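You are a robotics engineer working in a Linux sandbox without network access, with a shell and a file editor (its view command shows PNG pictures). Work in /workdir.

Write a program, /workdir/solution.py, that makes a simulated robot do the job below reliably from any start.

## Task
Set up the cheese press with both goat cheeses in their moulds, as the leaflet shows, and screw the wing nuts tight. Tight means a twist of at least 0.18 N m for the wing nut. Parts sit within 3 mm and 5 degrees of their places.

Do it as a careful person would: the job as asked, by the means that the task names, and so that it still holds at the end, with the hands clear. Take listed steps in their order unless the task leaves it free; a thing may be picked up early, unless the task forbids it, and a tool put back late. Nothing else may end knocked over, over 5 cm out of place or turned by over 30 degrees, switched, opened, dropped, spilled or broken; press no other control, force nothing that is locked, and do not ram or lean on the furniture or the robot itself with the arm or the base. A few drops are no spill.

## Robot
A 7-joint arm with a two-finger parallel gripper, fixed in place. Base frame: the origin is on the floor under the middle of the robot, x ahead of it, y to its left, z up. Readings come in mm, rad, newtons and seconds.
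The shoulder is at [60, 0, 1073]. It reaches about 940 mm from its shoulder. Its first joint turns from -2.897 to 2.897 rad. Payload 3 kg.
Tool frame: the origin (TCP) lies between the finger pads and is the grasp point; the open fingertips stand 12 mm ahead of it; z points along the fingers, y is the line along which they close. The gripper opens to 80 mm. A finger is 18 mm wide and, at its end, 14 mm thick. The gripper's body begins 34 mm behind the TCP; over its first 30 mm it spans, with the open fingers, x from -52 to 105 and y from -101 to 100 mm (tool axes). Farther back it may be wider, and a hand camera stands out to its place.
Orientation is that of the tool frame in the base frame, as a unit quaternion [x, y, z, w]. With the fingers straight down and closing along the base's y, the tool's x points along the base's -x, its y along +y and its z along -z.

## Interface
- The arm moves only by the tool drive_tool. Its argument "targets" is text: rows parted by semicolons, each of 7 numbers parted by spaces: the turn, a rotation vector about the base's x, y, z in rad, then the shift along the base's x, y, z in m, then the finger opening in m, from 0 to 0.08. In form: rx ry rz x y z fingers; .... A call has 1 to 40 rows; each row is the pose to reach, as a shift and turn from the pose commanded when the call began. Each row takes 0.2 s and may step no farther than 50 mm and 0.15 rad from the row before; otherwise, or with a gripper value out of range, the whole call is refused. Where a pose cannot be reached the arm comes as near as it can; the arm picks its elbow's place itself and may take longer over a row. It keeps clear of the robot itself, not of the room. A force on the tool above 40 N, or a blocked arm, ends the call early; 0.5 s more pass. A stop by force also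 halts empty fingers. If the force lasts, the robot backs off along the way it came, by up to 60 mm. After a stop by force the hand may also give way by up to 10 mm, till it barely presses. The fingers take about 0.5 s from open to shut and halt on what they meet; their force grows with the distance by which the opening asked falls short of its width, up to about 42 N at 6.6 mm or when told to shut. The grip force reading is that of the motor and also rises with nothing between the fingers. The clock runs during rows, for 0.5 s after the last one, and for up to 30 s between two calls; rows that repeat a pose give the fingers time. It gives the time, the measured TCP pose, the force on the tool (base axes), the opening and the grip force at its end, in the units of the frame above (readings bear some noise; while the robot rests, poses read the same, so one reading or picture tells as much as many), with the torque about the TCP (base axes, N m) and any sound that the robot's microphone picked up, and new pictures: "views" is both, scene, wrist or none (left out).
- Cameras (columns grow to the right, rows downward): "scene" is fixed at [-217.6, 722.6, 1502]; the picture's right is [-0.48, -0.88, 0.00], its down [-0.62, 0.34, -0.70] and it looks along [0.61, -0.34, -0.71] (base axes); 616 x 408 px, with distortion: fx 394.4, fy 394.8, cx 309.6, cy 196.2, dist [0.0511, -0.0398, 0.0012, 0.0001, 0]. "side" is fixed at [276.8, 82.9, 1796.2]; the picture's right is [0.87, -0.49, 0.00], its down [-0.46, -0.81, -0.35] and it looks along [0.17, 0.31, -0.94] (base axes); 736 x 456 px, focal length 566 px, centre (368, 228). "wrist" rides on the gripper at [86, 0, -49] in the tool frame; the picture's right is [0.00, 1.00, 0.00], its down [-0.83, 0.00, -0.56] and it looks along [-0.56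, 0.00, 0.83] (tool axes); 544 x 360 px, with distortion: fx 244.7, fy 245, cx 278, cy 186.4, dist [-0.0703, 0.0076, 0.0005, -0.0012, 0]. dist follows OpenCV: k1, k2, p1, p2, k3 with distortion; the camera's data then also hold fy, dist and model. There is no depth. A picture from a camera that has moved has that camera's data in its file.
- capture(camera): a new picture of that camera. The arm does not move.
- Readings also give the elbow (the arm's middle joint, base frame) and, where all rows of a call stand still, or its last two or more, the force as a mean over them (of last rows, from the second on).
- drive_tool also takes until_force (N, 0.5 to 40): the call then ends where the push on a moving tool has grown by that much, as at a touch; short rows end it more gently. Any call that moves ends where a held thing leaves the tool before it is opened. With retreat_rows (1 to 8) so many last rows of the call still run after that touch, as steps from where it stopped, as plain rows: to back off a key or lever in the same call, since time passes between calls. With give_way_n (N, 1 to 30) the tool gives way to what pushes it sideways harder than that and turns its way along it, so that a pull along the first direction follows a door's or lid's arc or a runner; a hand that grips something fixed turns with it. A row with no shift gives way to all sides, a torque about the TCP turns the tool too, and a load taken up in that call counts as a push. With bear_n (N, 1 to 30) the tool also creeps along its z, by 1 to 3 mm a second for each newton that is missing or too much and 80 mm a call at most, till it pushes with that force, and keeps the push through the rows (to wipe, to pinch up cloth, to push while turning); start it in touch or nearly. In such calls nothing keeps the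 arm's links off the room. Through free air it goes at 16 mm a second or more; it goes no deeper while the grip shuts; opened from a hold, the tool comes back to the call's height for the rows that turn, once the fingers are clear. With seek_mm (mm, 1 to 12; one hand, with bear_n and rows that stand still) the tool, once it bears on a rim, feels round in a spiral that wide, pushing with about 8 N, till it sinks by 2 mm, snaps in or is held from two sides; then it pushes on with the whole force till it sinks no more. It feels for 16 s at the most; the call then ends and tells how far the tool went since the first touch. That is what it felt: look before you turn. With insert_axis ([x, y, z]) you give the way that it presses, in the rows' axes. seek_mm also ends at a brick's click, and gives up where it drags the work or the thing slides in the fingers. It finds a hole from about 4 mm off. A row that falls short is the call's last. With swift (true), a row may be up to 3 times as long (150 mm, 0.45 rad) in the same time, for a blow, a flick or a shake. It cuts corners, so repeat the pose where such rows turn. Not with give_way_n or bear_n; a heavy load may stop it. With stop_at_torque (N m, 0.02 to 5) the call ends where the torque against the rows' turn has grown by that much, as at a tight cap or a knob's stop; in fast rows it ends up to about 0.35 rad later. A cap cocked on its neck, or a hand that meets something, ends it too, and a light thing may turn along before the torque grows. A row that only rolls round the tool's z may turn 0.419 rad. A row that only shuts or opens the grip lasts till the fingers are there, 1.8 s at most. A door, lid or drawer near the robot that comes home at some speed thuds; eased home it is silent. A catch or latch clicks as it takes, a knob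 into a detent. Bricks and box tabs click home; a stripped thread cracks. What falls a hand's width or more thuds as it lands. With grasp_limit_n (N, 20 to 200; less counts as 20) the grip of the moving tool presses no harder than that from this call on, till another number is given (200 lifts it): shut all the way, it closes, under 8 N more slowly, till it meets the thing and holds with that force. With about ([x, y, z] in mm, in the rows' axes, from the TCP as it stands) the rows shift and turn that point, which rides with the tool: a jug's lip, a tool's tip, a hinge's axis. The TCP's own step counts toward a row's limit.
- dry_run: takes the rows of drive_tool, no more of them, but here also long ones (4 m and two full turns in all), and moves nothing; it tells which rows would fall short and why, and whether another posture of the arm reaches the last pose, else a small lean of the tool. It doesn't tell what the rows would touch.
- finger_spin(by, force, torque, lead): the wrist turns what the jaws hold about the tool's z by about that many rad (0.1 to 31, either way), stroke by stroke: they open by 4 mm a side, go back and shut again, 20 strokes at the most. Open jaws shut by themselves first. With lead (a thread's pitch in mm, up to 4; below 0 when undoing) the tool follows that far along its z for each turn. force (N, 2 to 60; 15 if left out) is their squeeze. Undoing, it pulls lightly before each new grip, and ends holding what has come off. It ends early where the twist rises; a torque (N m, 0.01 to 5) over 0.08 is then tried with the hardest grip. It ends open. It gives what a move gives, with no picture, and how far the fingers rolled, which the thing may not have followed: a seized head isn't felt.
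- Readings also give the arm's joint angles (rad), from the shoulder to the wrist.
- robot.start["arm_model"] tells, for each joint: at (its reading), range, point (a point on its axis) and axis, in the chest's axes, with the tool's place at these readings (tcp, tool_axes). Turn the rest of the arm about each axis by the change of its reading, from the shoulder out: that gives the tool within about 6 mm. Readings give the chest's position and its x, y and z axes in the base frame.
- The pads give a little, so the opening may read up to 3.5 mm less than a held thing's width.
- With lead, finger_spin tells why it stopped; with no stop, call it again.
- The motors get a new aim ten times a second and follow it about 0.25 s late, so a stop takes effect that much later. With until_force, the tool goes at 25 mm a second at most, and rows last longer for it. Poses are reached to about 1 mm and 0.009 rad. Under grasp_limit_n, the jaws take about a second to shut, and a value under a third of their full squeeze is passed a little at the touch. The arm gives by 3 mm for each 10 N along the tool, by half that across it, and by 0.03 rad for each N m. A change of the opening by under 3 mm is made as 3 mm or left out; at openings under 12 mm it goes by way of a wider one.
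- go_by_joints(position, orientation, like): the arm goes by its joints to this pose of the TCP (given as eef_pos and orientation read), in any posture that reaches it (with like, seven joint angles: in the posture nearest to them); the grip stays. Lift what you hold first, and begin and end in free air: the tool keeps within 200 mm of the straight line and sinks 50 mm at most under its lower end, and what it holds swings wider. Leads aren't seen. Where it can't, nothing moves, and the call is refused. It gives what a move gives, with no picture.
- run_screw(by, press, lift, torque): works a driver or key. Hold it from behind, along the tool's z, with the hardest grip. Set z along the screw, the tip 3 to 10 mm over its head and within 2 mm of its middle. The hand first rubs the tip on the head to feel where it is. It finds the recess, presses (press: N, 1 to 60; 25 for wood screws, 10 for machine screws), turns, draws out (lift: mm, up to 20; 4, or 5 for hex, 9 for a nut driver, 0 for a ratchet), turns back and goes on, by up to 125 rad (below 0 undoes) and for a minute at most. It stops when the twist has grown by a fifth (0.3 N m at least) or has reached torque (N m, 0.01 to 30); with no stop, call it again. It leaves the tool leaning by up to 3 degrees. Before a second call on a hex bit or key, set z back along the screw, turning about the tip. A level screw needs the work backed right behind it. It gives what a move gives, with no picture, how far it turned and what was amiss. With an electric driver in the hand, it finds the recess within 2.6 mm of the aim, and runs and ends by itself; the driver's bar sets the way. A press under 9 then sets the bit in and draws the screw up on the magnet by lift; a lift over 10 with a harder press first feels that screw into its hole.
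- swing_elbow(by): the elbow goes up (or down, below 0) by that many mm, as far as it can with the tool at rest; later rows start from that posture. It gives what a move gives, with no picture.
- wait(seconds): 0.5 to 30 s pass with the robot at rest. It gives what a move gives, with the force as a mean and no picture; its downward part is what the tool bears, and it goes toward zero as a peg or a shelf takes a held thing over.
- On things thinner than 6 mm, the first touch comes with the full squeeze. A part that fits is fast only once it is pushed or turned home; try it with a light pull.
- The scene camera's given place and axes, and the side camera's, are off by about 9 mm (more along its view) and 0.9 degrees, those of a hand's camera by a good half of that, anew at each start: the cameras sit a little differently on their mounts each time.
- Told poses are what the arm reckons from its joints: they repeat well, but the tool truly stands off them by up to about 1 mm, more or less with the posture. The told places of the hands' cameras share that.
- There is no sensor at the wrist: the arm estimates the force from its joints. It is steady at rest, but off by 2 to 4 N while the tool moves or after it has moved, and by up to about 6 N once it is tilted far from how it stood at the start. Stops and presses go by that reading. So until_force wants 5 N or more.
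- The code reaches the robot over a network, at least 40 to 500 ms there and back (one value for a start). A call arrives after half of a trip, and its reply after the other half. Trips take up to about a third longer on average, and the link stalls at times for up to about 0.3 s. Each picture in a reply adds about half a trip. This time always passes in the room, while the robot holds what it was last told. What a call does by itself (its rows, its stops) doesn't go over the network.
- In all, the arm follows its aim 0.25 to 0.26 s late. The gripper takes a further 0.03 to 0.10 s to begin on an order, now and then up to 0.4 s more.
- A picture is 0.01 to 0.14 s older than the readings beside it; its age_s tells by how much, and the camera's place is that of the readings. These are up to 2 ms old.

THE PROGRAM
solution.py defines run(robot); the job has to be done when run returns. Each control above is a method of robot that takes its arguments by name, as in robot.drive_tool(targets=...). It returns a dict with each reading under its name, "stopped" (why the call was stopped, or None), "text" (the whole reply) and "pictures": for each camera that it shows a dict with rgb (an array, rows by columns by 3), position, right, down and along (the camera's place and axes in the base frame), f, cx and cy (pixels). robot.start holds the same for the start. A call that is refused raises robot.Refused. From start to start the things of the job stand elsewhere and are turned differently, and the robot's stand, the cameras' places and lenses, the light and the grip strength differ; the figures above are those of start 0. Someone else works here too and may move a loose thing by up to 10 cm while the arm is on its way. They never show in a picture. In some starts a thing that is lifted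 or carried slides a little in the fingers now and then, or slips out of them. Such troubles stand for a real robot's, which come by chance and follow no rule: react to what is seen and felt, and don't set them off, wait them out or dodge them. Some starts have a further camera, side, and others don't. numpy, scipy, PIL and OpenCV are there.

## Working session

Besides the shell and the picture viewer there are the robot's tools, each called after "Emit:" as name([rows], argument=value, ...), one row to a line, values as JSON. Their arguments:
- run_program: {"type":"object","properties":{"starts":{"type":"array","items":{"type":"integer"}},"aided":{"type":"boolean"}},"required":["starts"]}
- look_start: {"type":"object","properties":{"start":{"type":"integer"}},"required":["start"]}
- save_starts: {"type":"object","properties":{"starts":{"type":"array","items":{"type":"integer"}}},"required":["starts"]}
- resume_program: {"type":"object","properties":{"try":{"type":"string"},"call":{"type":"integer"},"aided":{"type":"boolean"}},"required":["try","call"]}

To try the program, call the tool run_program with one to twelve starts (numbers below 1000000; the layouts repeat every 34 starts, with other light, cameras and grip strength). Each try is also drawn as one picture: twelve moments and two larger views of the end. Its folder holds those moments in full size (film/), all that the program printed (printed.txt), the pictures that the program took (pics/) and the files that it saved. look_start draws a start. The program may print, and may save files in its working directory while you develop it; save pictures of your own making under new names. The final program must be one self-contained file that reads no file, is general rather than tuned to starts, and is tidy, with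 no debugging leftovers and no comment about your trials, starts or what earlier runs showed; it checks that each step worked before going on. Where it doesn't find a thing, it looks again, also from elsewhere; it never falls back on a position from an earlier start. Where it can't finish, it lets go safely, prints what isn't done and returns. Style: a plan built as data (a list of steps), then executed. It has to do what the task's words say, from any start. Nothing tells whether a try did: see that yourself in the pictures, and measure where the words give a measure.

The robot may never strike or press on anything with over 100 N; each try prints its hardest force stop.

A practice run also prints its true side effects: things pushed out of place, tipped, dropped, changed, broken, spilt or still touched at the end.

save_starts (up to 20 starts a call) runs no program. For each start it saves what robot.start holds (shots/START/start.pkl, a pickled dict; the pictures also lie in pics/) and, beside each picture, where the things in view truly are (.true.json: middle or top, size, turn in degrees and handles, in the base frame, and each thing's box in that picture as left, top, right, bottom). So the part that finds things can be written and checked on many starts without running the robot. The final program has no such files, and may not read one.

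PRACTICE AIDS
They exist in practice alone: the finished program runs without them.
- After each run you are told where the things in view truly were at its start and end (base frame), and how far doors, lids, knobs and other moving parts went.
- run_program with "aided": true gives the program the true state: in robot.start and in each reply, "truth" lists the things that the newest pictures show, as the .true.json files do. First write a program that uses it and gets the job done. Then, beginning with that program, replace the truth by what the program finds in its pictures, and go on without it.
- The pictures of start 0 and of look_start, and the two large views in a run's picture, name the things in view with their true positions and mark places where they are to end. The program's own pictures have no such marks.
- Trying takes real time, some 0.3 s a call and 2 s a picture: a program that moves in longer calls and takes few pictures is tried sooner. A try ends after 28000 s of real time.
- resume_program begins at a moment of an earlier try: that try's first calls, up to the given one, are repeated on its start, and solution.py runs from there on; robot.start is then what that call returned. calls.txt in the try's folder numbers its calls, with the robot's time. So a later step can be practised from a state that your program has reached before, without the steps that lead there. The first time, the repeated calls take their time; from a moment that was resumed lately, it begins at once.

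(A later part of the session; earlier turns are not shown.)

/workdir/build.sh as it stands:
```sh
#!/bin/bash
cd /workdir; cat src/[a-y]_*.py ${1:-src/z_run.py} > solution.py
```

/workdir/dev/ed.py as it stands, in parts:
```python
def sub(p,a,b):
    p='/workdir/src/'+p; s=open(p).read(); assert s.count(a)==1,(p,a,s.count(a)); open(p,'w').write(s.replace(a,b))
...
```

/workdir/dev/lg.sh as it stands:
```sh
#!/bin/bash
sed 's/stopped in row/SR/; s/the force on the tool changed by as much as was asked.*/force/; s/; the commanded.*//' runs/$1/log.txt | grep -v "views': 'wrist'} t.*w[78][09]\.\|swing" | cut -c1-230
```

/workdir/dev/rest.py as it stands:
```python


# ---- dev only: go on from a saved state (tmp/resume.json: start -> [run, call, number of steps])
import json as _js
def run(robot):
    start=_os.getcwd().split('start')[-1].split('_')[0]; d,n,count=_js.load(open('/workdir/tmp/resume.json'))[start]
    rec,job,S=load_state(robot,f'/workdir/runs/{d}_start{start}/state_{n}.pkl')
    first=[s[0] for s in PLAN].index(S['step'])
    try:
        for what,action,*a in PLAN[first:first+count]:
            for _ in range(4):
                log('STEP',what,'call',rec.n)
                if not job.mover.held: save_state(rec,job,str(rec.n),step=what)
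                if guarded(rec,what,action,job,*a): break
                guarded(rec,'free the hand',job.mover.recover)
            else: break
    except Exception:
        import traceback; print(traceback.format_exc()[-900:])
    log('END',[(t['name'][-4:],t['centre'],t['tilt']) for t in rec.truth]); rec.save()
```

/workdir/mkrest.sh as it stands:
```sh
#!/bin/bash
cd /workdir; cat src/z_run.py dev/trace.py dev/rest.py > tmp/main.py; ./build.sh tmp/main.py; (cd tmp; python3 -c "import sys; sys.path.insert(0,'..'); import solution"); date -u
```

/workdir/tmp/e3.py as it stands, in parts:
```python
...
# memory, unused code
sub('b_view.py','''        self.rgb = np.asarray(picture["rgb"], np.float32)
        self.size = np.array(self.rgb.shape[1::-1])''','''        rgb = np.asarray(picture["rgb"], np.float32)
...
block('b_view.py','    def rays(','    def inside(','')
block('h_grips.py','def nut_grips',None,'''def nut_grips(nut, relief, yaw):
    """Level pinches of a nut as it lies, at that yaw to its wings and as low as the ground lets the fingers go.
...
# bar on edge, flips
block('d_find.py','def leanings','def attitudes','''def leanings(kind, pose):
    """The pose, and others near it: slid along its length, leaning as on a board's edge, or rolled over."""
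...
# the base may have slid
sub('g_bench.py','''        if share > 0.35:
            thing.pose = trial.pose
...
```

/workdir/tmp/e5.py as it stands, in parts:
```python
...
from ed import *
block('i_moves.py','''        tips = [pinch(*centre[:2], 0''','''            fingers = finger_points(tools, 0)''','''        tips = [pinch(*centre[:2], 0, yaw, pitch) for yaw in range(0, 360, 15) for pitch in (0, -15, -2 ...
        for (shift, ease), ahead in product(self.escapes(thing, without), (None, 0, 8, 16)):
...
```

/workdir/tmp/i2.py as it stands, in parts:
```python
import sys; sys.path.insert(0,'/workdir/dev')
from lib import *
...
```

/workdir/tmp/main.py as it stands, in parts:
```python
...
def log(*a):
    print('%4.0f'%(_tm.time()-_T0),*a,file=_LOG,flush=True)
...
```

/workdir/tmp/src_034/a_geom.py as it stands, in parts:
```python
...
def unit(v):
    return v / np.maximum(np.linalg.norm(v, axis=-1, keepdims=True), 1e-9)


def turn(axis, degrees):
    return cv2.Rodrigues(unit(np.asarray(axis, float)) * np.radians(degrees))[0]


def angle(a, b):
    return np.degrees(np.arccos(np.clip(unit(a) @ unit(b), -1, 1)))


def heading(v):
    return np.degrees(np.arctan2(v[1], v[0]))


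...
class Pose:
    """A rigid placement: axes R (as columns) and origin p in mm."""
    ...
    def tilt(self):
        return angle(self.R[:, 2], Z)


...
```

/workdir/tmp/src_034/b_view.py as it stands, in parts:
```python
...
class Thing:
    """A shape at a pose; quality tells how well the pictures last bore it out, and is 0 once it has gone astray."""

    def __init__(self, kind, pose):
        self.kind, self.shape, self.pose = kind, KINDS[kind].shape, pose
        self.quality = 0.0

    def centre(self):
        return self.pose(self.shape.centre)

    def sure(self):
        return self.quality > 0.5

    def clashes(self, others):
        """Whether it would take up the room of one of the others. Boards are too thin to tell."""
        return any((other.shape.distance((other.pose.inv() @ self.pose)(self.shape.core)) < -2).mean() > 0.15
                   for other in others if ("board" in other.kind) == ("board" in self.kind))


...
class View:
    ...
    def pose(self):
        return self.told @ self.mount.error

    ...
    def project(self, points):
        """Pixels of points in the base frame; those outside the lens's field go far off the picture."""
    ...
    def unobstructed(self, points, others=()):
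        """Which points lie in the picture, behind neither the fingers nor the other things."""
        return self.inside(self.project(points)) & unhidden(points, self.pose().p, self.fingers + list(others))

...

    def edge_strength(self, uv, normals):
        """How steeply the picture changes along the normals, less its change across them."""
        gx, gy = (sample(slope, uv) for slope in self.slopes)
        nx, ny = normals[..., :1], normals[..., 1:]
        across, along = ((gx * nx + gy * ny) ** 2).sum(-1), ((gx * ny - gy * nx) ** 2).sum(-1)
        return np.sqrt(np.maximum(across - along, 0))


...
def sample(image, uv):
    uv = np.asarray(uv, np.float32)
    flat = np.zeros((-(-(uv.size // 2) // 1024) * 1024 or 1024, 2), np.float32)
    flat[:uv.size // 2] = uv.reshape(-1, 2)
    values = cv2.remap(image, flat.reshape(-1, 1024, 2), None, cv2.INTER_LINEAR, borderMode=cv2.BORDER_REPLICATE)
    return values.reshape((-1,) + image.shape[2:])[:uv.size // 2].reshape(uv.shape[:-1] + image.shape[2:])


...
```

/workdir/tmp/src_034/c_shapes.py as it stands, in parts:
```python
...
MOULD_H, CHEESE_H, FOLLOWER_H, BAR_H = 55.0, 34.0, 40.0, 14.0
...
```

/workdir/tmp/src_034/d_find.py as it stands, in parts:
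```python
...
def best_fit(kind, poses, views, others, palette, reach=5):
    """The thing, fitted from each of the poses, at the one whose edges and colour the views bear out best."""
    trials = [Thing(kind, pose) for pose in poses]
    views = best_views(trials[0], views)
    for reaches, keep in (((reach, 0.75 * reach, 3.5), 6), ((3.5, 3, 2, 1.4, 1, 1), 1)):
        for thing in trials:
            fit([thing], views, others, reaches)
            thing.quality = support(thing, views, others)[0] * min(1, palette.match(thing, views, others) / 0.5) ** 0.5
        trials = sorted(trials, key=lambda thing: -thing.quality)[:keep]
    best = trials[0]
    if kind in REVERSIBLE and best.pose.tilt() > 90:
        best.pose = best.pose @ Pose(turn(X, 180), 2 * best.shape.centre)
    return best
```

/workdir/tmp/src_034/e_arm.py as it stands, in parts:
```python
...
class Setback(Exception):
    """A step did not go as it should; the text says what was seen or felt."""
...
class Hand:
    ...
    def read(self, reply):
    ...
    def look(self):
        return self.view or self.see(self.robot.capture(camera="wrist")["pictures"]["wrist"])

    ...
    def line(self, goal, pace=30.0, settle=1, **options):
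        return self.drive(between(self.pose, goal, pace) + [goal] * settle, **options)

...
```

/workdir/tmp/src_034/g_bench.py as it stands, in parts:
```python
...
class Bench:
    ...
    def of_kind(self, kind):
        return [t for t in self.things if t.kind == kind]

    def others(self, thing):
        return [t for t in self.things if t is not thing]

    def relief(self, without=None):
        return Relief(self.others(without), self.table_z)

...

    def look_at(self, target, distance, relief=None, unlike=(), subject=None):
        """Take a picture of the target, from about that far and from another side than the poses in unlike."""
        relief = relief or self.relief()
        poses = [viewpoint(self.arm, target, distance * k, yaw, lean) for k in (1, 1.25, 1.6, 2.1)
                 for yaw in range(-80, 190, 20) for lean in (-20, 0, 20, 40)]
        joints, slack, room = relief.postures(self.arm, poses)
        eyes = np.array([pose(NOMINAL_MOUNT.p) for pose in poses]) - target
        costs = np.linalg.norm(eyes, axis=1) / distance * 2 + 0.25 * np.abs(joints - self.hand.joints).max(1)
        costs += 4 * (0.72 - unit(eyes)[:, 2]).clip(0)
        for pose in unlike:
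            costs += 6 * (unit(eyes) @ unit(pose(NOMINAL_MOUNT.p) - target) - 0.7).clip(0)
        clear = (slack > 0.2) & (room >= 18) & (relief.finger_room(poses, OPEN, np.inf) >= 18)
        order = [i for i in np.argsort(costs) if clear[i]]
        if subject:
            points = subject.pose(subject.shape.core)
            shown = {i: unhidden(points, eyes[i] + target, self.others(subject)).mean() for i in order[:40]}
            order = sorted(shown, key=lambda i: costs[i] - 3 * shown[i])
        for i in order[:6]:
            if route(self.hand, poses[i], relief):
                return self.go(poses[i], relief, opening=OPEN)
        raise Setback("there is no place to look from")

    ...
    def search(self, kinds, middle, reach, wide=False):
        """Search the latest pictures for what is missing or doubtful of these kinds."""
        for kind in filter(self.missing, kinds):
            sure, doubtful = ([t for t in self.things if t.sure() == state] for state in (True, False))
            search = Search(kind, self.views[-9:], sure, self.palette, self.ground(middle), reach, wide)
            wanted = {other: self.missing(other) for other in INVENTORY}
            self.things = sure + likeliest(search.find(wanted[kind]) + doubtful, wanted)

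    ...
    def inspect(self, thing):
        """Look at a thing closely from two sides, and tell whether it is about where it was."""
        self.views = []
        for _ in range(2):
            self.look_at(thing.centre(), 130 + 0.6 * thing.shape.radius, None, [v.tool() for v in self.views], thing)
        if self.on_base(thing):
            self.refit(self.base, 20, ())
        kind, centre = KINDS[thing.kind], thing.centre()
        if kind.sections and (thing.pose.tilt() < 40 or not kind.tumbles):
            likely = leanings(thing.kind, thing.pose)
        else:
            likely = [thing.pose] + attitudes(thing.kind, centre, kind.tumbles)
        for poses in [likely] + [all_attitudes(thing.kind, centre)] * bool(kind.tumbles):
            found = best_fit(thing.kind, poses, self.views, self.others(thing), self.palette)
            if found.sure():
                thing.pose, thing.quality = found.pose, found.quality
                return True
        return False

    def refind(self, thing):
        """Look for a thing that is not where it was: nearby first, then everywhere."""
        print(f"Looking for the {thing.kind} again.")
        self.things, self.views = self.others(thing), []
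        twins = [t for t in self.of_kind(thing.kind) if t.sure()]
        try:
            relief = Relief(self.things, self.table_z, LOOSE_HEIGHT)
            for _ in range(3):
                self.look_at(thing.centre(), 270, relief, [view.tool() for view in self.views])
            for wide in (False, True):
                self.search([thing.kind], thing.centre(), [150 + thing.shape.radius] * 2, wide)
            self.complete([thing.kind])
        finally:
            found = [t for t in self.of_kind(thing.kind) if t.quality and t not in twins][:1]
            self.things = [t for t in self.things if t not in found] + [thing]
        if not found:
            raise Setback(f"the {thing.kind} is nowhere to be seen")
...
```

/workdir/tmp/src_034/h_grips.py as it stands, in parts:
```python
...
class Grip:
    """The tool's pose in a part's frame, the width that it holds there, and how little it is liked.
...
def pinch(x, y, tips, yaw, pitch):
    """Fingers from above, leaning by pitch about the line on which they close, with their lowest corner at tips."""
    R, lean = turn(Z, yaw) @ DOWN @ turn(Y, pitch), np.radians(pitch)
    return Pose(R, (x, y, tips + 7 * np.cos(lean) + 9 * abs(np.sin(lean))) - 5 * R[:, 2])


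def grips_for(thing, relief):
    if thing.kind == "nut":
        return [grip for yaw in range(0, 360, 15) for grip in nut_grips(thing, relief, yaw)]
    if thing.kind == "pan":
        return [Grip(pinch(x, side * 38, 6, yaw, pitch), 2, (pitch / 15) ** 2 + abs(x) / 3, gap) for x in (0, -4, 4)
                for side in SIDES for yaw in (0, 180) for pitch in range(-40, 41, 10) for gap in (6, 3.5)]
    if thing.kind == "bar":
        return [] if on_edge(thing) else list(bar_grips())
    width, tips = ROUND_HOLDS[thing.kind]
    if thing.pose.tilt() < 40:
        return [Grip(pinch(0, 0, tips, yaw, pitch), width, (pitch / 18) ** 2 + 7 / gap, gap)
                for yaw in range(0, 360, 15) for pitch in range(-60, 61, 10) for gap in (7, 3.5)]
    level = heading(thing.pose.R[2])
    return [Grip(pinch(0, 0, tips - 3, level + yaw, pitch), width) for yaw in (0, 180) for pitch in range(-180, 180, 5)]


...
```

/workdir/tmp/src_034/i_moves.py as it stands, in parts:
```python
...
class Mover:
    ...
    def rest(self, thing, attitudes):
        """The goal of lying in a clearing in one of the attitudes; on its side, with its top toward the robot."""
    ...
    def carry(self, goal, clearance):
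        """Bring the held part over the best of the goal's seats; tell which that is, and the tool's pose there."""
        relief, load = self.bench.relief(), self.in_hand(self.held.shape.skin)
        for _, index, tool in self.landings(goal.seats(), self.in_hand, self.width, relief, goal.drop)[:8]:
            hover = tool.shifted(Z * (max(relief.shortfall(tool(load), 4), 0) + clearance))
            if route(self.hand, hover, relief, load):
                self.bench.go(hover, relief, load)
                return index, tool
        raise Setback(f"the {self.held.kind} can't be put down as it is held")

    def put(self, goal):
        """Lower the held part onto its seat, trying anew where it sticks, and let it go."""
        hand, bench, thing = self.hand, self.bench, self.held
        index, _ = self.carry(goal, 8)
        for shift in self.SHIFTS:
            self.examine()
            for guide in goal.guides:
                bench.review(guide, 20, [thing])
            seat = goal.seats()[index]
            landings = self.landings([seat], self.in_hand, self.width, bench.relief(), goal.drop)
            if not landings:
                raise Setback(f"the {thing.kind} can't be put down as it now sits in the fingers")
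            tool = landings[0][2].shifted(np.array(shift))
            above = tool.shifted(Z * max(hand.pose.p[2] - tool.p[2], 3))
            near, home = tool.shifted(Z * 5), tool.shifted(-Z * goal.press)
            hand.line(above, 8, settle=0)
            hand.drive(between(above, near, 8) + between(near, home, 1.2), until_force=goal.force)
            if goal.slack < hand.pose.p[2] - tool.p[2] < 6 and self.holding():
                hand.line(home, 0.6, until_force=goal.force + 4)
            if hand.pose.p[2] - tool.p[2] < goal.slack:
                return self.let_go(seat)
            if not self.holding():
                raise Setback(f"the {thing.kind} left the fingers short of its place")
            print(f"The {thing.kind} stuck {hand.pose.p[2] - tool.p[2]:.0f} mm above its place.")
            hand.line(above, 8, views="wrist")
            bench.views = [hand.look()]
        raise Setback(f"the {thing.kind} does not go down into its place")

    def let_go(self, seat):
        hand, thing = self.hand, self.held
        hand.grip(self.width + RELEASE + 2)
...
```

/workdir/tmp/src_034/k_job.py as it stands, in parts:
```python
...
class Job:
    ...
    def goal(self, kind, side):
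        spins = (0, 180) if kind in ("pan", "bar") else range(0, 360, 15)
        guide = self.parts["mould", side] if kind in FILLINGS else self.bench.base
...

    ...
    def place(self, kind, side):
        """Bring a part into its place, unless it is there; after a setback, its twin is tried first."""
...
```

```bash
cd /workdir && cat > tmp/e1.py <<'EOF'
import sys; sys.path.insert(0,'/workdir/dev')
from ed import *
sub('i_moves.py',"self.bench.relief(), self.in_hand(self.held.shape.skin)","self.bench.relief(), self.in_hand(self.held.shape.points)")
sub('i_moves.py','''            bench.views = [hand.look()]
        raise Setback(f"the {thing.kind} does not go down into its place")
''','''            bench.views = [hand.look()]
        for guide in goal.guides:
            guide.quality = min(guide.quality, Thing.DOUBTFUL)
        raise Setback(f"the {thing.kind} does not go down into its place")
''')
sub('b_view.py','''gone astray."""

''','''gone astray."""
    DOUBTFUL = 0.5

''')
sub('b_view.py',"return self.quality > 0.5","return self.quality > self.DOUBTFUL")
sub('b_view.py','''    def edge_strength(self, uv, normals):''','''    def specks(self, points):
        """How much darker than its surroundings the picture is at each of the points."""
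        wide, fine = (cv2.GaussianBlur(self.tint, (0, 0), blur) for blur in (2.5, 0.6))
        return sample(wide - fine, self.project(points))[:, 2]

    def edge_strength(self, uv, normals):''')
sub('b_view.py','''    def clashes(self, others):''','''    def reversed(self):
        """Its pose if it were turned end over end in its place."""
        return self.pose @ Pose(turn(X, 180), 2 * self.shape.centre)

    def clashes(self, others):''')
sub('d_find.py',"best.pose = best.pose @ Pose(turn(X, 180), 2 * best.shape.centre)","best.pose = best.reversed()")
sub('g_bench.py','''    def look_at(self, target, distance, relief=None, unlike=(), subject=None):
        """Take a picture of the target, from about that far and from another side than the poses in unlike."""
''','''    def look_at(self, target, distance, relief=None, unlike=(), subject=None, along=(0, 0, 0)):
        """Take a picture of the target from about that far.

        It is best taken from another side than the poses in unlike, with the subject in sight, and along that line."""
''')
sub('g_bench.py',"costs += 4 * (0.72 - unit(eyes)[:, 2]).clip(0)","costs += 4 * (0.72 - unit(eyes)[:, 2]).clip(0) - 4 * np.abs(unit(eyes) @ along)")
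sub('g_bench.py','''            if found.sure():
                thing.pose, thing.quality = found.pose, found.quality
                return True
        return False
''','''            if found.sure():
                swapped = thing.kind == "mould" and found.pose.R[:, 2] @ thing.pose.R[:, 2] < 0
                thing.pose, thing.quality = found.reversed() if swapped else found.pose, found.quality
                empty = all(np.linalg.norm(other.centre() - thing.centre()) > 25 for other in self.of_kind("cheese"))
                if thing.kind == "mould" and empty and not self.find_mouth(thing):
                    self.look_at(thing.centre(), 150, subject=thing, along=thing.pose.R[:, 2])
                    self.find_mouth(thing)
                return True
        return False

    def find_mouth(self, mould):
        """Both ends of a mould have one outline, but drain holes show in the open one. Tell whether an end was seen."""
        disc = [(x, y, MOULD_H) for x, y in product(np.arange(-20, 20.1, 0.8), repeat=2) if np.hypot(x, y) < 20]
        ends = mould.pose, mould.reversed()
        for view, (near, far) in product(self.views, (ends, ends[::-1])):
            facing = angle(view.pose().p - near(Z * MOULD_H), near.R[:, 2]) < 66
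            if facing and view.unobstructed(near(disc), self.others(mould)).all():
                mould.pose = near if view.specks(near(disc)).max() > 0.075 else far
                return True
        return False
''')
sub('h_grips.py','''    level = heading(thing.pose.R[2])
    return [Grip(pinch(0, 0, tips - 3, level + yaw, pitch), width) for yaw in (0, 180) for pitch in range(-180, 180, 5)]
''','''    yaws = heading(thing.pose.R[2]) + np.arange(0, 360, 30 if thing.pose.tilt() > 135 else 180)
    return [Grip(pinch(0, 0, tips - 3, yaw, pitch), width) for yaw in yaws for pitch in range(-180, 180, 5)]
''')
EOF
python3 tmp/e1.py; grep -n "STEP" runs/034_start{75,88,73,69,80,97}/log.txt | grep "bar over\|right mould in\|cheese into" | cut -c1-110; cat tmp/resume.json; awk 'length>120' src/*.py
```

```text
runs/034_start75/log.txt:62: 363 STEP stand the right mould in the pan call 44
runs/034_start75/log.txt:77: 406 STEP stand the right mould in the pan call 53
runs/034_start75/log.txt:99: 476 STEP stand the right mould in the pan call 67
runs/034_start75/log.txt:121: 540 STEP stand the right mould in the pan call 81
runs/034_start75/log.txt:154: 634 STEP put a cheese into the left mould call 105
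runs/034_start75/log.txt:176: 692 STEP put a cheese into the right mould call 120
runs/034_start75/log.txt:224: 821 STEP put a cheese into the right mould call 151
runs/034_start75/log.txt:278: 961 STEP put a cheese into the right mould call 185
runs/034_start75/log.txt:335:1114 STEP put a cheese into the right mould call 223
runs/034_start75/log.txt:393:1264 STEP put a cheese into the right mould call 263
runs/034_start75/log.txt:435:1381 STEP put a cheese into the right mould call 290
runs/034_start75/log.txt:544:1651 STEP put a cheese into the right mould call 365
runs/034_start75/log.txt:624:1828 STEP put a cheese into the right mould call 420
runs/034_start88/log.txt:56: 363 STEP stand the right mould in the pan call 37
runs/034_start88/log.txt:76: 414 STEP put a cheese into the left mould call 48
runs/034_start88/log.txt:96: 466 STEP put a cheese into the right mould call 59
runs/034_start88/log.txt:156: 621 STEP lay the bar over the rods call 92
runs/034_start88/log.txt:177: 718 STEP lay the bar over the rods call 108
runs/034_start73/log.txt:64: 352 STEP stand the right mould in the pan call 47
runs/034_start73/log.txt:84: 412 STEP put a cheese into the left mould call 58
runs/034_start73/log.txt:107: 478 STEP put a cheese into the right mould call 74
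runs/034_start73/log.txt:170: 637 STEP lay the bar over the rods call 112
runs/034_start69/log.txt:55: 323 STEP stand the right mould in the pan call 34
runs/034_start69/log.txt:88: 423 STEP put a cheese into the left mould call 58
runs/034_start69/log.txt:109: 478 STEP put a cheese into the right mould call 71
runs/034_start69/log.txt:173: 646 STEP lay the bar over the rods call 110
runs/034_start80/log.txt:88: 423 STEP stand the right mould in the pan call 66
runs/034_start80/log.txt:110: 487 STEP put a cheese into the left mould call 80
runs/034_start80/log.txt:130: 535 STEP put a cheese into the right mould call 91
runs/034_start80/log.txt:215: 757 STEP lay the bar over the rods call 146
runs/034_start97/log.txt:59: 345 STEP stand the right mould in the pan call 41
runs/034_start97/log.txt:87: 445 STEP put a cheese into the left mould call 59
runs/034_start97/log.txt:108: 505 STEP put a cheese into the right mould call 72
runs/034_start97/log.txt:173: 673 STEP lay the bar over the rods call 114
{"33":["031",108,1]}
```

```bash
cd /workdir && python3 - <<'EOF'
s=open('dev/rest.py').read()
s=s.replace("d,n,count=_js.load(open('/workdir/tmp/resume.json'))[start]","""opts=_js.load(open('/workdir/tmp/resume.json'))[start]
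    import re as _re
    def when(o):
        L=open(f'/workdir/runs/{o[0]}_start{start}/log.txt').read(); return abs(float(_re.search(r'#%d .*? t(\\d+) '%o[1],L)[1])-robot.start['time_s'])
    d,n,count=min(opts,key=when) if isinstance(opts[0],list) else opts""")
open('dev/rest.py','w').write(s)
EOF
echo '{"75":[["034",81,1],["034",120,1]],"88":["034",92,1],"73":["034",112,1]}' > tmp/resume.json; ./mkrest.sh
```

```text
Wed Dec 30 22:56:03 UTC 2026
```

Emit:
resume_program(try="034_start75", call=120, aided=true)

```text
start 75: the program ran to its end; ended at 942 s after 248 calls; force stops 0; side effects: none; picture: runs/035_start75/film.png
truly, at the start (base frame, mm): cheese press base middle [597.0, -85.0, 802.0], turned -94.0 degrees; whey pan middle [533.0, 202.0, 757.0], turned 79.0 degrees; cheese mould middle [657.0, 302.0, 775.0], turned 82.0 degrees; fresh goat cheese middle [618.0, -332.0, 765.0], turned -101.0 degrees; wooden follower middle [724.0, -224.0, 765.0], turned -94.0 degrees; cheese mould middle [658.0, 127.0, 775.0], turned 124.0 degrees; fresh goat cheese middle [754.0, -382.0, 763.0], turned -9.0 degrees; wooden follower middle [629.0, -422.0, 768.0], turned -141.0 degrees; pressure bar middle [736.0, 205.0, 763.0], turned -90.0 degrees; wing nut middle [713.0, -290.0, 760.0], turned -90.0 degrees; wing nut middle [753.0, -297.0, 750.0], turned -82.0 degrees; curd board middle [631.0, -335.0, 744.0], turned -90.0 degrees
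truly, at the end (base frame, mm): cheese press base middle [597.0, -85.0, 802.0], turned -94.0 degrees; whey pan middle [598.0, -85.0, 764.0], turned 86.0 degrees; cheese mould middle [578.0, -355.0, 775.0], turned -142.0 degrees; fresh goat cheese middle [601.0, -45.0, 780.0], turned -72.0 degrees; wooden follower middle [724.0, -223.0, 765.0], turned -94.0 degrees; cheese mould middle [600.0, -43.0, 786.0], turned -44.0 degrees; fresh goat cheese middle [645.0, -297.0, 765.0], turned -151.0 degrees; wooden follower middle [629.0, -422.0, 768.0], turned -141.0 degrees; pressure bar middle [736.0, 205.0, 763.0], turned -90.0 degrees; wing nut middle [713.0, -290.0, 760.0], turned -90.0 degrees; wing nut middle [753.0, -297.0, 750.0], turned -82.0 degrees; curd board middle [631.0, -335.0, 744.0], turned -90.0 degrees; cheese press leaflet middle [890.0, -63.0, 873.0], turned -88.0 degrees
The cheese stuck 18 mm above its place.
The cheese stuck 17 mm above its place.
The cheese stuck 17 mm above its place.
The cheese stuck 16 mm above its place.
The cheese stuck 16 mm above its place.
The cheese stuck 15 mm above its place.
Trying to put a cheese into the right mould: the cheese does not go down into its place.
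Trying to put a cheese into the right mould: the mould does not stay in its place.
Trying to put a cheese into the right mould: the mould does not stay in its place.
Trying to put a cheese into the right mould: the mould does not stay in its place.
```

Emit:
resume_program(try="034_start75", call=81, aided=true)

```text
start 75: the program ran to its end; ended at 330 s after 21 calls; force stops 0; side effects: none; picture: runs/036_start75/film.png
truly, at the start (base frame, mm): cheese press base middle [597.0, -85.0, 802.0], turned -94.0 degrees; whey pan middle [533.0, 202.0, 757.0], turned 79.0 degrees; cheese mould middle [657.0, 302.0, 775.0], turned 82.0 degrees; fresh goat cheese middle [618.0, -332.0, 765.0], turned -101.0 degrees; wooden follower middle [724.0, -224.0, 765.0], turned -94.0 degrees; cheese mould middle [658.0, 127.0, 775.0], turned 124.0 degrees; fresh goat cheese middle [754.0, -382.0, 763.0], turned -9.0 degrees; wooden follower middle [629.0, -422.0, 768.0], turned -141.0 degrees; pressure bar middle [736.0, 205.0, 763.0], turned -90.0 degrees; wing nut middle [713.0, -290.0, 760.0], turned -90.0 degrees; wing nut middle [753.0, -297.0, 750.0], turned -82.0 degrees; curd board middle [631.0, -335.0, 744.0], turned -90.0 degrees
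truly, at the end (base frame, mm): cheese press base middle [597.0, -85.0, 802.0], turned -94.0 degrees; whey pan middle [598.0, -85.0, 764.0], turned 86.0 degrees; cheese mould middle [594.0, -126.0, 786.0], turned 155.0 degrees; fresh goat cheese middle [618.0, -332.0, 765.0], turned -101.0 degrees; wooden follower middle [724.0, -224.0, 765.0], turned -94.0 degrees; cheese mould middle [599.0, -43.0, 786.0], turned -43.0 degrees; fresh goat cheese middle [754.0, -382.0, 763.0], turned -9.0 degrees; wooden follower middle [629.0, -422.0, 768.0], turned -141.0 degrees; pressure bar middle [736.0, 205.0, 763.0], turned -90.0 degrees; wing nut middle [713.0, -290.0, 760.0], turned -90.0 degrees; wing nut middle [753.0, -297.0, 750.0], turned -82.0 degrees; curd board middle [631.0, -335.0, 744.0], turned -90.0 degrees; cheese press leaflet middle [890.0, -63.0, 873.0], turned -88.0 degrees; mould board middle [641.0, 205.0, 748.0], turned -90.0 degrees
Looking for the mould again.
```

Emit:
resume_program(try="034_start88", call=92, aided=true)

```text
start 88: the program ran to its end; ended at 338 s after 13 calls; force stops 0; side effects: none; picture: runs/037_start88/film.png
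truly, at the start (base frame, mm): cheese press base middle [600.0, -25.0, 802.0], turned -90.0 degrees; whey pan middle [501.0, 206.0, 756.0], turned 176.0 degrees; cheese mould middle [659.0, 310.0, 775.0], turned -90.0 degrees; fresh goat cheese middle [556.0, -240.0, 765.0], turned -90.0 degrees; wooden follower middle [748.0, -172.0, 764.0], turned -177.0 degrees; cheese mould middle [663.0, 219.0, 775.0], turned -26.0 degrees; fresh goat cheese middle [625.0, -368.0, 765.0], turned 139.0 degrees; wooden follower middle [675.0, -268.0, 768.0], turned 92.0 degrees; pressure bar middle [777.0, 331.0, 754.0], turned 112.0 degrees; wing nut middle [619.0, -187.0, 756.0], turned 120.0 degrees; wing nut middle [710.0, -352.0, 757.0], turned -60.0 degrees; curd board middle [631.0, -285.0, 744.0], turned -90.0 degrees
truly, at the end (base frame, mm): cheese press base middle [600.0, -25.0, 802.0], turned -90.0 degrees; whey pan middle [601.0, -25.0, 764.0], turned 90.0 degrees; cheese mould middle [601.0, -67.0, 786.0], turned -44.0 degrees; fresh goat cheese middle [599.0, 19.0, 780.0], turned 129.0 degrees; wooden follower middle [601.0, -67.0, 817.0], turned -149.0 degrees; cheese mould middle [600.0, 17.0, 786.0], turned -96.0 degrees; fresh goat cheese middle [600.0, -67.0, 780.0], turned -62.0 degrees; wooden follower middle [600.0, 17.0, 817.0], turned 121.0 degrees; pressure bar middle [601.0, -25.0, 844.0], turned -90.0 degrees; wing nut middle [619.0, -187.0, 756.0], turned 120.0 degrees; wing nut middle [710.0, -352.0, 757.0], turned -60.0 degrees; curd board middle [631.0, -285.0, 744.0], turned -90.0 degrees; cheese press leaflet middle [895.0, -25.0, 873.0], turned -90.0 degrees; mould board middle [641.0, 255.0, 748.0], turned -90.0 degrees
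```

Emit:
resume_program(try="034_start73", call=112, aided=true)

```text
start 73: the program ran to its end; ended at 340 s after 13 calls; force stops 0; side effects: none; picture: runs/038_start73/film.png
truly, at the start (base frame, mm): cheese press base middle [588.0, -75.0, 802.0], turned -91.0 degrees; whey pan middle [541.0, 239.0, 757.0], turned -104.0 degrees; cheese mould middle [671.0, 292.0, 775.0], turned 151.0 degrees; fresh goat cheese middle [556.0, -290.0, 765.0], turned -90.0 degrees; wooden follower middle [649.0, -241.0, 768.0], turned -101.0 degrees; cheese mould middle [528.0, 98.0, 775.0], turned -79.0 degrees; fresh goat cheese middle [556.0, -380.0, 765.0], turned -90.0 degrees; wooden follower middle [638.0, -448.0, 764.0], turned 81.0 degrees; pressure bar middle [736.0, 205.0, 763.0], turned -90.0 degrees; wing nut middle [684.0, -363.0, 757.0], turned -122.0 degrees; wing nut middle [758.0, -437.0, 749.0], turned 144.0 degrees; mould board middle [641.0, 205.0, 748.0], turned -90.0 degrees
truly, at the end (base frame, mm): cheese press base middle [588.0, -75.0, 802.0], turned -91.0 degrees; whey pan middle [589.0, -75.0, 764.0], turned -91.0 degrees; cheese mould middle [589.0, -117.0, 786.0], turned -120.0 degrees; fresh goat cheese middle [591.0, -33.0, 780.0], turned 90.0 degrees; wooden follower middle [591.0, -34.0, 817.0], turned -73.0 degrees; cheese mould middle [590.0, -34.0, 786.0], turned 170.0 degrees; fresh goat cheese middle [590.0, -118.0, 780.0], turned -135.0 degrees; wooden follower middle [590.0, -117.0, 817.0], turned -127.0 degrees; pressure bar middle [588.0, -76.0, 844.0], turned -90.0 degrees; wing nut middle [682.0, -365.0, 757.0], turned -122.0 degrees; wing nut middle [758.0, -437.0, 749.0], turned 144.0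 degrees; curd board middle [631.0, -335.0, 744.0], turned -90.0 degrees; cheese press leaflet middle [899.0, -94.0, 873.0], turned -91.0 degrees; mould board middle [641.0, 205.0, 748.0], turned -90.0 degrees
```

```bash
cd /workdir; dev/lg.sh 035_start75 | grep -v "^ *[0-9]* #" | sed -n '18,90p' | cut -c1-200; for r in 036_start75 037_start88 038_start73; do echo $r; dev/lg.sh $r | cut -c1-200 | grep -v END; done
```

```text
 413 STEP put a cheese into the right mould call 151
 421 REFIT base q0.89 d[-0.1 -0.8 -0.0] r[0.0 -0.0 0.1] err[-0.4 0.1 0.0] tilt 0.0/0
 422 INSPECT mould True q0.64 [593.9 -126.3 785.4] d[-0.2 0.1 54.1] r[52.8 171.2 -2.4] tilt 180 roll 0 err[-0.1 -0.3 -0.6] tilt 179.9/180
 423 CHOOSE mould rest w56 o70 c0.0  lean 0
 430 REFIT mould q0.87 d[0.1 0.0 1.5] r[-0.2 0.1 0.6] err[-0.1 -0.4 0.9] tilt 179.7/180
 450 EXAM q0.64 d[-0.1 0.2 0.5] r[0.1 -0.3 -0.3]
 455 LETGO gap 0.1 lean 0
 467 INSPECT mould True q0.94 [578.6 -355.5 775.9] d[0.6 -1.3 0.5] r[-0.1 0.1 -2.0] tilt 180 roll 0 err[-0.4 0.5 0.9] tilt 179.9/180
 469 CHOOSE mould rest w56 o70 c0.0  lean 0
 474 REFIT mould q0.96 d[0.0 0.0 -0.1] r[0.0 0.2 1.3] err[-0.5 0.5 0.9] tilt 179.6/180
 488 EXAM q0.94 d[0.1 -0.0 0.2] r[-0.0 -0.4 -0.0]
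 494 LETGO gap 0.3 lean 0
 504 INSPECT mould True q0.93 [578.0 -354.7 775.9] d[0.1 -0.4 0.4] r[-0.2 0.5 2.9] tilt 179 roll -0 err[-0.0 0.3 0.9] tilt 179.5/180
 506 CHOOSE mould rest w56 o70 c0.0  lean 1
 510 REFIT mould q0.95 d[-0.0 -0.0 0.1] r[-0.1 0.1 -0.9] err[-0.1 0.3 1.0] tilt 179.4/180
 523 EXAM q0.93 d[0.0 0.6 0.4] r[0.1 -0.3 -0.0]
 529 LETGO gap -0.3 lean 1
 539 INSPECT mould True q0.91 [577.8 -354.9 776.1] d[-0.6 -0.7 0.4] r[-0.1 -0.6 -0.6] tilt 180 roll 0 err[-0.2 0.1 1.1] tilt 179.7/180
 541 CHOOSE mould rest w56 o70 c0.0  lean 0
 552 REFIT mould q0.96 d[0.1 0.1 -0.0] r[-0.3 0.1 -0.1] err[-0.2 0.0 1.1] tilt 179.9/180
 564 EXAM q0.91 d[0.0 -0.3 0.3] r[0.0 -0.1 0.3]
 570 LETGO gap 0.1 lean 0
 581 INSPECT mould True q0.93 [578.6 -353.8 775.8] d[0.6 0.7 0.2] r[-0.5 0.3 4.6] tilt 180 roll -0 err[-0.4 0.2 0.8] tilt 179.6/180
 584 CHOOSE mould rest w56 o70 c0.0  lean 0
 589 REFIT mould q0.94 d[0.1 -0.2 0.3] r[-0.0 -0.1 0.2] err[-0.3 0.0 1.1] tilt 179.6/180
 605 EXAM q0.93 d[0.0 -0.1 0.6] r[0.1 -0.2 0.4]
 612 LETGO gap -0.1 lean 0
 624 INSPECT mould True q0.91 [579.1 -354.3 776.1] d[1.0 0.0 0.5] r[-0.2 -0.1 5.5] tilt 180 roll -0 err[0.1 0.7 1.1] tilt 179.8/180
 627 CHOOSE mould rest w56 o70 c0.0  lean 0
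 632 REFIT mould q0.95 d[0.0 0.0 0.1] r[-0.2 -0.0 -0.1] err[0.1 0.6 1.2] tilt 179.9/180
 646 EXAM q0.91 d[0.2 0.2 0.7] r[0.2 -0.4 -0.3]
 652 LETGO gap 0.4 lean 0
 656 SETBACK the mould does not stay in its place
 659 STEP put a cheese into the right mould call 225
 666 INSPECT mould True q0.86 [577.4 -354.8 775.6] d[-0.7 -0.7 0.1] r[0.1 -0.1 -5.2] tilt 180 roll -0 err[-0.6 0.2 0.6] tilt 179.7/180
 668 CHOOSE mould rest w56 o70 c0.0  lean 0
 676 REFIT mould q0.93 d[0.5 0.0 0.2] r[-0.4 0.3 1.4] err[-0.2 0.0 0.7] tilt 179.8/180
 699 EXAM q0.86 d[0.1 0.5 0.3] r[0.0 -0.1 0.1]
 705 LETGO gap -0.0 lean 0
 715 INSPECT mould True q0.94 [577.7 -354.5 775.9] d[-0.3 -0.4 0.3] r[0.3 0.0 -1.1] tilt 180 roll -0 err[-0.3 0.5 0.9] tilt 179.8/180
 717 CHOOSE mould rest w56 o70 c0.0  lean 0
 721 REFIT mould q0.96 d[0.0 -0.0 -0.0] r[-0.0 0.1 -0.2] err[-0.3 0.4 0.9] tilt 179.7/180
 737 EXAM q0.94 d[-0.2 0.7 0.4] r[0.1 -0.3 0.1]
 744 LETGO gap -0.1 lean 0
 756 INSPECT mould True q0.91 [579.0 -354.7 775.9] d[0.9 -0.7 0.4] r[0.3 -0.0 1.0] tilt 180 roll -0 err[0.0 0.3 0.9] tilt 179.5/180
 758 CHOOSE mould rest w56 o70 c0.0  lean 0
 763 REFIT mould q0.92 d[0.1 0.1 -0.0] r[0.1 0.1 0.6] err[0.1 0.4 0.8] tilt 179.4/180
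 778 EXAM q0.91 d[0.2 -0.3 0.3] r[0.0 -0.5 0.0]
 784 LETGO gap -0.1 lean 1
 794 INSPECT mould True q0.95 [578.3 -355.4 775.7] d[0.2 -1.0 0.0] r[-0.4 -0.1 -0.2] tilt 179 roll -0 err[-0.7 0.6 0.7] tilt 179.5/180
 796 CHOOSE mould rest w56 o70 c0.0  lean 1
 803 REFIT mould q0.90 d[0.1 -0.1 -0.1] r[0.5 -0.0 -2.1] err[-0.6 0.7 0.5] tilt 179.6/180
 816 EXAM q0.95 d[0.2 -0.0 0.0] r[-0.1 0.1 0.1]
 822 LETGO gap -0.1 lean 0
 833 INSPECT mould True q0.92 [578.1 -354.7 775.9] d[0.1 -0.9 0.2] r[0.8 0.1 -1.5] tilt 180 roll 0 err[0.1 0.3 0.9] tilt 179.7/180
 835 CHOOSE mould rest w56 o70 c0.0  lean 0
 840 REFIT mould q0.91 d[0.2 0.0 0.2] r[0.1 -0.0 -0.5] err[0.3 0.3 1.1] tilt 179.6/180
 852 EXAM q0.92 d[0.4 -0.4 0.2] r[0.5 -0.6 -0.1]
 859 LETGO gap 0.3 lean 1
 870 INSPECT mould True q0.93 [578.4 -355.0 775.9] d[0.5 -0.7 0.3] r[-0.3 0.4 3.0] tilt 180 roll -0 err[-0.6 -0.0 0.9] tilt 179.6/180
 872 CHOOSE mould rest w56 o70 c0.0  lean 0
 876 REFIT mould q0.93 d[0.0 0.3 0.4] r[0.1 -0.2 0.1] err[-0.5 0.3 1.3] tilt 179.8/180
 888 EXAM q0.93 d[0.2 0.1 0.8] r[0.3 0.2 -0.2]
 894 LETGO gap -0.1 lean 0
 897 SETBACK the mould does not stay in its place
 899 STEP put a cheese into the right mould call 300
 906 INSPECT mould True q0.97 [578.0 -354.9 776.2] d[-0.1 -0.5 0.6] r[-0.3 -0.0 3.4] tilt 180 roll -0 err[-1.0 0.1 1.2] tilt 179.7/180
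 909 CHOOSE mould rest w56 o70 c0.0  lean 0
 915 REFIT mould q0.83 d[0.2 -0.0 -0.4] r[0.3 -0.2 0.3] err[-0.7 0.2 0.8] tilt 179.8/180
 928 EXAM q0.97 d[0.3 0.8 0.4] r[-0.1 -0.1 0.0]
 935 LETGO gap -0.1 lean 0
 944 INSPECT mould True q0.93 [578.3 -354.6 776.2] d[0.3 -0.6 0.6] r[0.5 0.1 0.4] tilt 180 roll 0 err[-0.7 0.4 1.2] tilt 179.8/180
 947 CHOOSE mould rest w56 o70 c0.0  lean 0
036_start75
 231 STEP stand the right mould in the pan call 81
 247 REFOUND mould q0.00 [418.9 66.0 767.5] tilt 89 roll 1
 260 INSPECT mould True q0.94 [419.2 66.4 767.2] d[35.8 42.4 -0.0] r[136.3 -114.9 -13.9] tilt 90 roll 8 err[-0.8 -0.6 -0.8] tilt 89.7/90
 272 INSPECT mould True q0.94 [419.4 66.1 767.4] d[0.2 -0.2 0.4] r[-2.0 -3.1 -0.1] tilt 90 roll 4 err[-0.6 -0.9 -0.6] tilt 90.2/90
 272 CHOOSE mould final w56 o70 c0.0  lean 50
 279 REFIT mould q0.90 d[0.3 0.6 0.2] r[-1.9 -1.3 0.2] err[-0.2 -0.3 -0.1] tilt 89.6/90
 281 #94 drive 8 {'until_force': 8} t307 [406.4 50.3 771.2] F[1.3 -0.8 0.3] M0.44 w70.1 g0.1 q3 -0.51 q7 0.12 
 283 #95 drive 2 {'grasp_limit_n': 20} t309 [406.4 50.3 771.2] F[1.4 -0.9 0.2] M0.44 w54.6 g19.0 q3 -0.51 q7 0.12 
 286 #96 drive 5  t311 [406.3 50.3 790.9] F[0.6 -1.3 -0.7] M0.28 w54.6 g19.3 q3 -0.53 q7 0.15 
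 305 #97 drive 40  t321 [564.1 -94.7 896.5] F[-1.5 0.5 -0.3] M-0.09 w54.6 g18.9 q3 -0.43 q7 -2.53 
 311 #98 drive 11 {'views': 'wrist'} t324 [596.7 -126.1 820.4] F[-0.1 1.5 -0.3] M-0.15 w54.6 g18.7 q3 -0.26 q7 -3.38 
 311 EXAM q0.94 d[0.5 -0.1 0.3] r[-0.1 -0.3 -0.4]
 311 REFIT base None d[0.0 0.0 0.0] r[0.0 0.0 0.0] err[-0.3 1.0 0.0] tilt 0.1/0
 313 #99 drive 1  t325 [596.8 -126.0 820.6] F[-0.2 1.8 0.1] M-0.08 w54.6 g19.8 q3 -0.25 q7 -3.38 
 318 #100 drive 11 {'until_force': 8.0} t328 [597.0 -126.3 808.1] F[0.7 2.4 1.2] M0.07 w54.6 g18.5 q3 -0.27 q7 -3.38 SR 10: force
 318 LETGO gap 0.2 lean 40
 319 #101 drive 2  t329 [597.0 -126.3 808.1] F[0.5 2.8 0.5] M0.03 w65.6 g0.0 q3 -0.27 q7 -3.39 
 321 #102 drive 5 {'views': 'wrist'} t330 [596.5 -126.5 853.1] F[0.6 0.9 0.2] M-0.10 w65.6 g0.1 q3 -0.27 q7 -3.38 
 321 REFIT mould q0.84 d[-0.1 -0.1 0.4] r[0.0 0.4 0.9] err[-0.2 -0.0 0.5] tilt 0.4/0
 321 SEATED mould 1 True q0.94 [0.1 0.1 0.4] tilt 0.4
 321 RSS 182
037_start88
 272 STEP lay the bar over the rods call 92
 284 INSPECT bar True q0.89 [776.8 331.6 753.4] d[-0.4 -1.6 1.5] r[-0.0 0.6 0.2] tilt 7 roll -3 err[-0.2 0.6 -0.6] tilt 6.7/7
 287 CHOOSE bar final w31 o45 c3.7  lean 3
 293 #95 drive 15 {'views': 'wrist'} t312 [766.4 358.9 794.7] F[1.4 -1.6 0.6] M0.00 w44.8 g0.1 q3 -0.14 q7 1.58 
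 293 REFIT bar q0.88 d[0.3 -0.0 -0.1] r[-0.1 -0.3 -0.3] err[0.1 0.7 -0.7] tilt 6.4/7
 295 #96 drive 5 {'until_force': 8} t315 [767.3 358.9 763.8] F[0.8 -0.7 0.9] M0.07 w44.8 g0.1 q3 -0.14 q7 1.59 
 299 #97 drive 23 {'until_force': 6} t319 [766.8 359.3 760.9] F[1.2 -1.1 1.8] M0.07 w44.8 g0.1 q3 -0.14 q7 1.59 SR 16: force
 300 #98 drive 2  t320 [766.9 359.5 762.0] F[1.5 -0.7 0.7] M-0.01 w44.8 g0.0 q3 -0.14 q7 1.59 
 301 #99 drive 2 {'grasp_limit_n': 200} t321 [766.9 359.4 761.8] F[1.4 -0.7 0.6] M-0.01 w29.6 g39.0 q3 -0.14 q7 1.59 
 304 #100 drive 5  t323 [766.5 359.3 781.3] F[0.5 -0.4 -0.5] M0.17 w29.6 g37.8 q3 -0.14 q7 1.58 
 316 #101 drive 32 {'views': 'wrist'} t330 [599.8 -55.6 886.1] F[0.6 0.9 0.2] M-0.12 w29.6 g37.8 q3 0.10 q7 -1.63 
 316 EXAM q0.89 d[-0.4 0.7 -0.2] r[-0.7 0.5 -0.2]
 316 REFIT base q0.89 d[-0.1 0.6 -0.0] r[0.0 -0.0 0.0] err[-0.6 0.3 0.0] tilt 0.1/0
 318 #102 drive 1  t331 [601.3 -55.7 885.7] F[0.3 0.7 0.1] M0.13 w29.6 g38.0 q3 0.11 q7 -1.64 
 324 #103 drive 14 {'until_force': 8.0} t335 [601.8 -55.8 850.9] F[-0.9 -0.3 2.7] M-0.21 w29.6 g37.7 q3 0.10 q7 -1.64 SR 14: force
 324 LETGO gap 0.5 lean 4
 325 #104 drive 2  t336 [600.9 -55.1 850.8] F[-0.2 -0.2 1.1] M-0.05 w40.4 g0.0 q3 0.10 q7 -1.64 
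 327 #105 drive 5 {'views': 'wrist'} t338 [600.7 -55.4 895.2] F[1.1 -0.1 0.3] M-0.16 w40.4 g0.0 q3 0.11 q7 -1.65 
 327 REFIT bar q0.90 d[0.6 -0.2 -0.0] r[-0.1 0.7 0.1] err[-0.9 0.1 -0.0] tilt 0.7/0
 327 SEATED bar 0 True q0.89 [0.2 0.7 -0.0] tilt 0.7
 327 RSS 169
038_start73
 273 STEP lay the bar over the rods call 112
 286 INSPECT bar True q0.86 [736.3 204.2 761.2] d[-0.6 -0.4 -0.5] r[0.2 -0.9 0.1] tilt 1 roll -0 err[0.3 -0.8 -1.8] tilt 1.1/0
 290 CHOOSE bar final w30 o44 c2.7  lean 1
 297 #117 drive 21 {'views': 'wrist'} t322 [736.0 187.9 796.4] F[2.0 -1.2 -1.3] M0.06 w43.9 g0.1 q3 0.20 q7 -1.18 
 297 REFIT bar q0.79 d[0.0 0.3 0.7] r[-0.4 0.6 -0.0] err[0.4 -0.5 -1.2] tilt 0.5/0
 299 #118 drive 5 {'until_force': 8} t325 [737.0 189.8 769.6] F[1.9 0.2 -0.1] M-0.01 w43.9 g0.1 q3 0.19 q7 -1.17 
 300 #119 drive 2 {'grasp_limit_n': 200} t326 [737.1 189.8 769.8] F[2.6 0.3 0.3] M0.00 w29.5 g22.9 q3 0.19 q7 -1.17 
 302 #120 drive 5  t328 [736.6 189.5 789.7] F[-0.1 -0.5 -3.8] M-0.13 w29.5 g23.1 q3 0.20 q7 -1.18 
 310 #121 drive 18 {'views': 'wrist'} t332 [588.5 -91.2 886.3] F[2.8 -1.7 -1.6] M0.08 w29.5 g23.0 q3 0.16 q7 -1.68 
 310 EXAM q0.86 d[-0.3 0.0 0.9] r[-4.8 -1.4 0.1]
 310 REFIT base q0.56 d[0.2 -0.1 0.0] r[-0.0 -0.0 -0.0] err[0.1 -1.1 0.0] tilt 0.0/0
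 312 #122 drive 1  t333 [587.9 -89.4 887.1] F[0.8 -1.5 -0.9] M0.07 w29.5 g23.1 q3 0.16 q7 -1.67 
 321 #123 drive 14 {'until_force': 8.0} t337 [587.3 -91.4 851.4] F[1.0 -1.9 0.4] M0.16 w29.5 g22.4 q3 0.15 q7 -1.66 SR 14: force
 321 LETGO gap -1.7 lean 5
 322 #124 drive 2  t338 [587.3 -91.4 851.4] F[1.7 -2.0 -0.6] M0.10 w40.5 g0.1 q3 0.14 q7 -1.65 
 324 #125 drive 5 {'views': 'wrist'} t340 [587.4 -91.2 895.9] F[2.4 -2.7 -1.2] M-0.26 w40.5 g0.0 q3 0.16 q7 -1.67 
 324 REFIT bar q0.82 d[0.2 -0.0 -0.6] r[-0.1 0.5 -0.0] err[0.4 -0.1 -0.6] tilt 0.5/0
 324 SEATED bar 0 True q0.86 [-0.0 0.2 -0.6] tilt 0.5
 324 RSS 207
```

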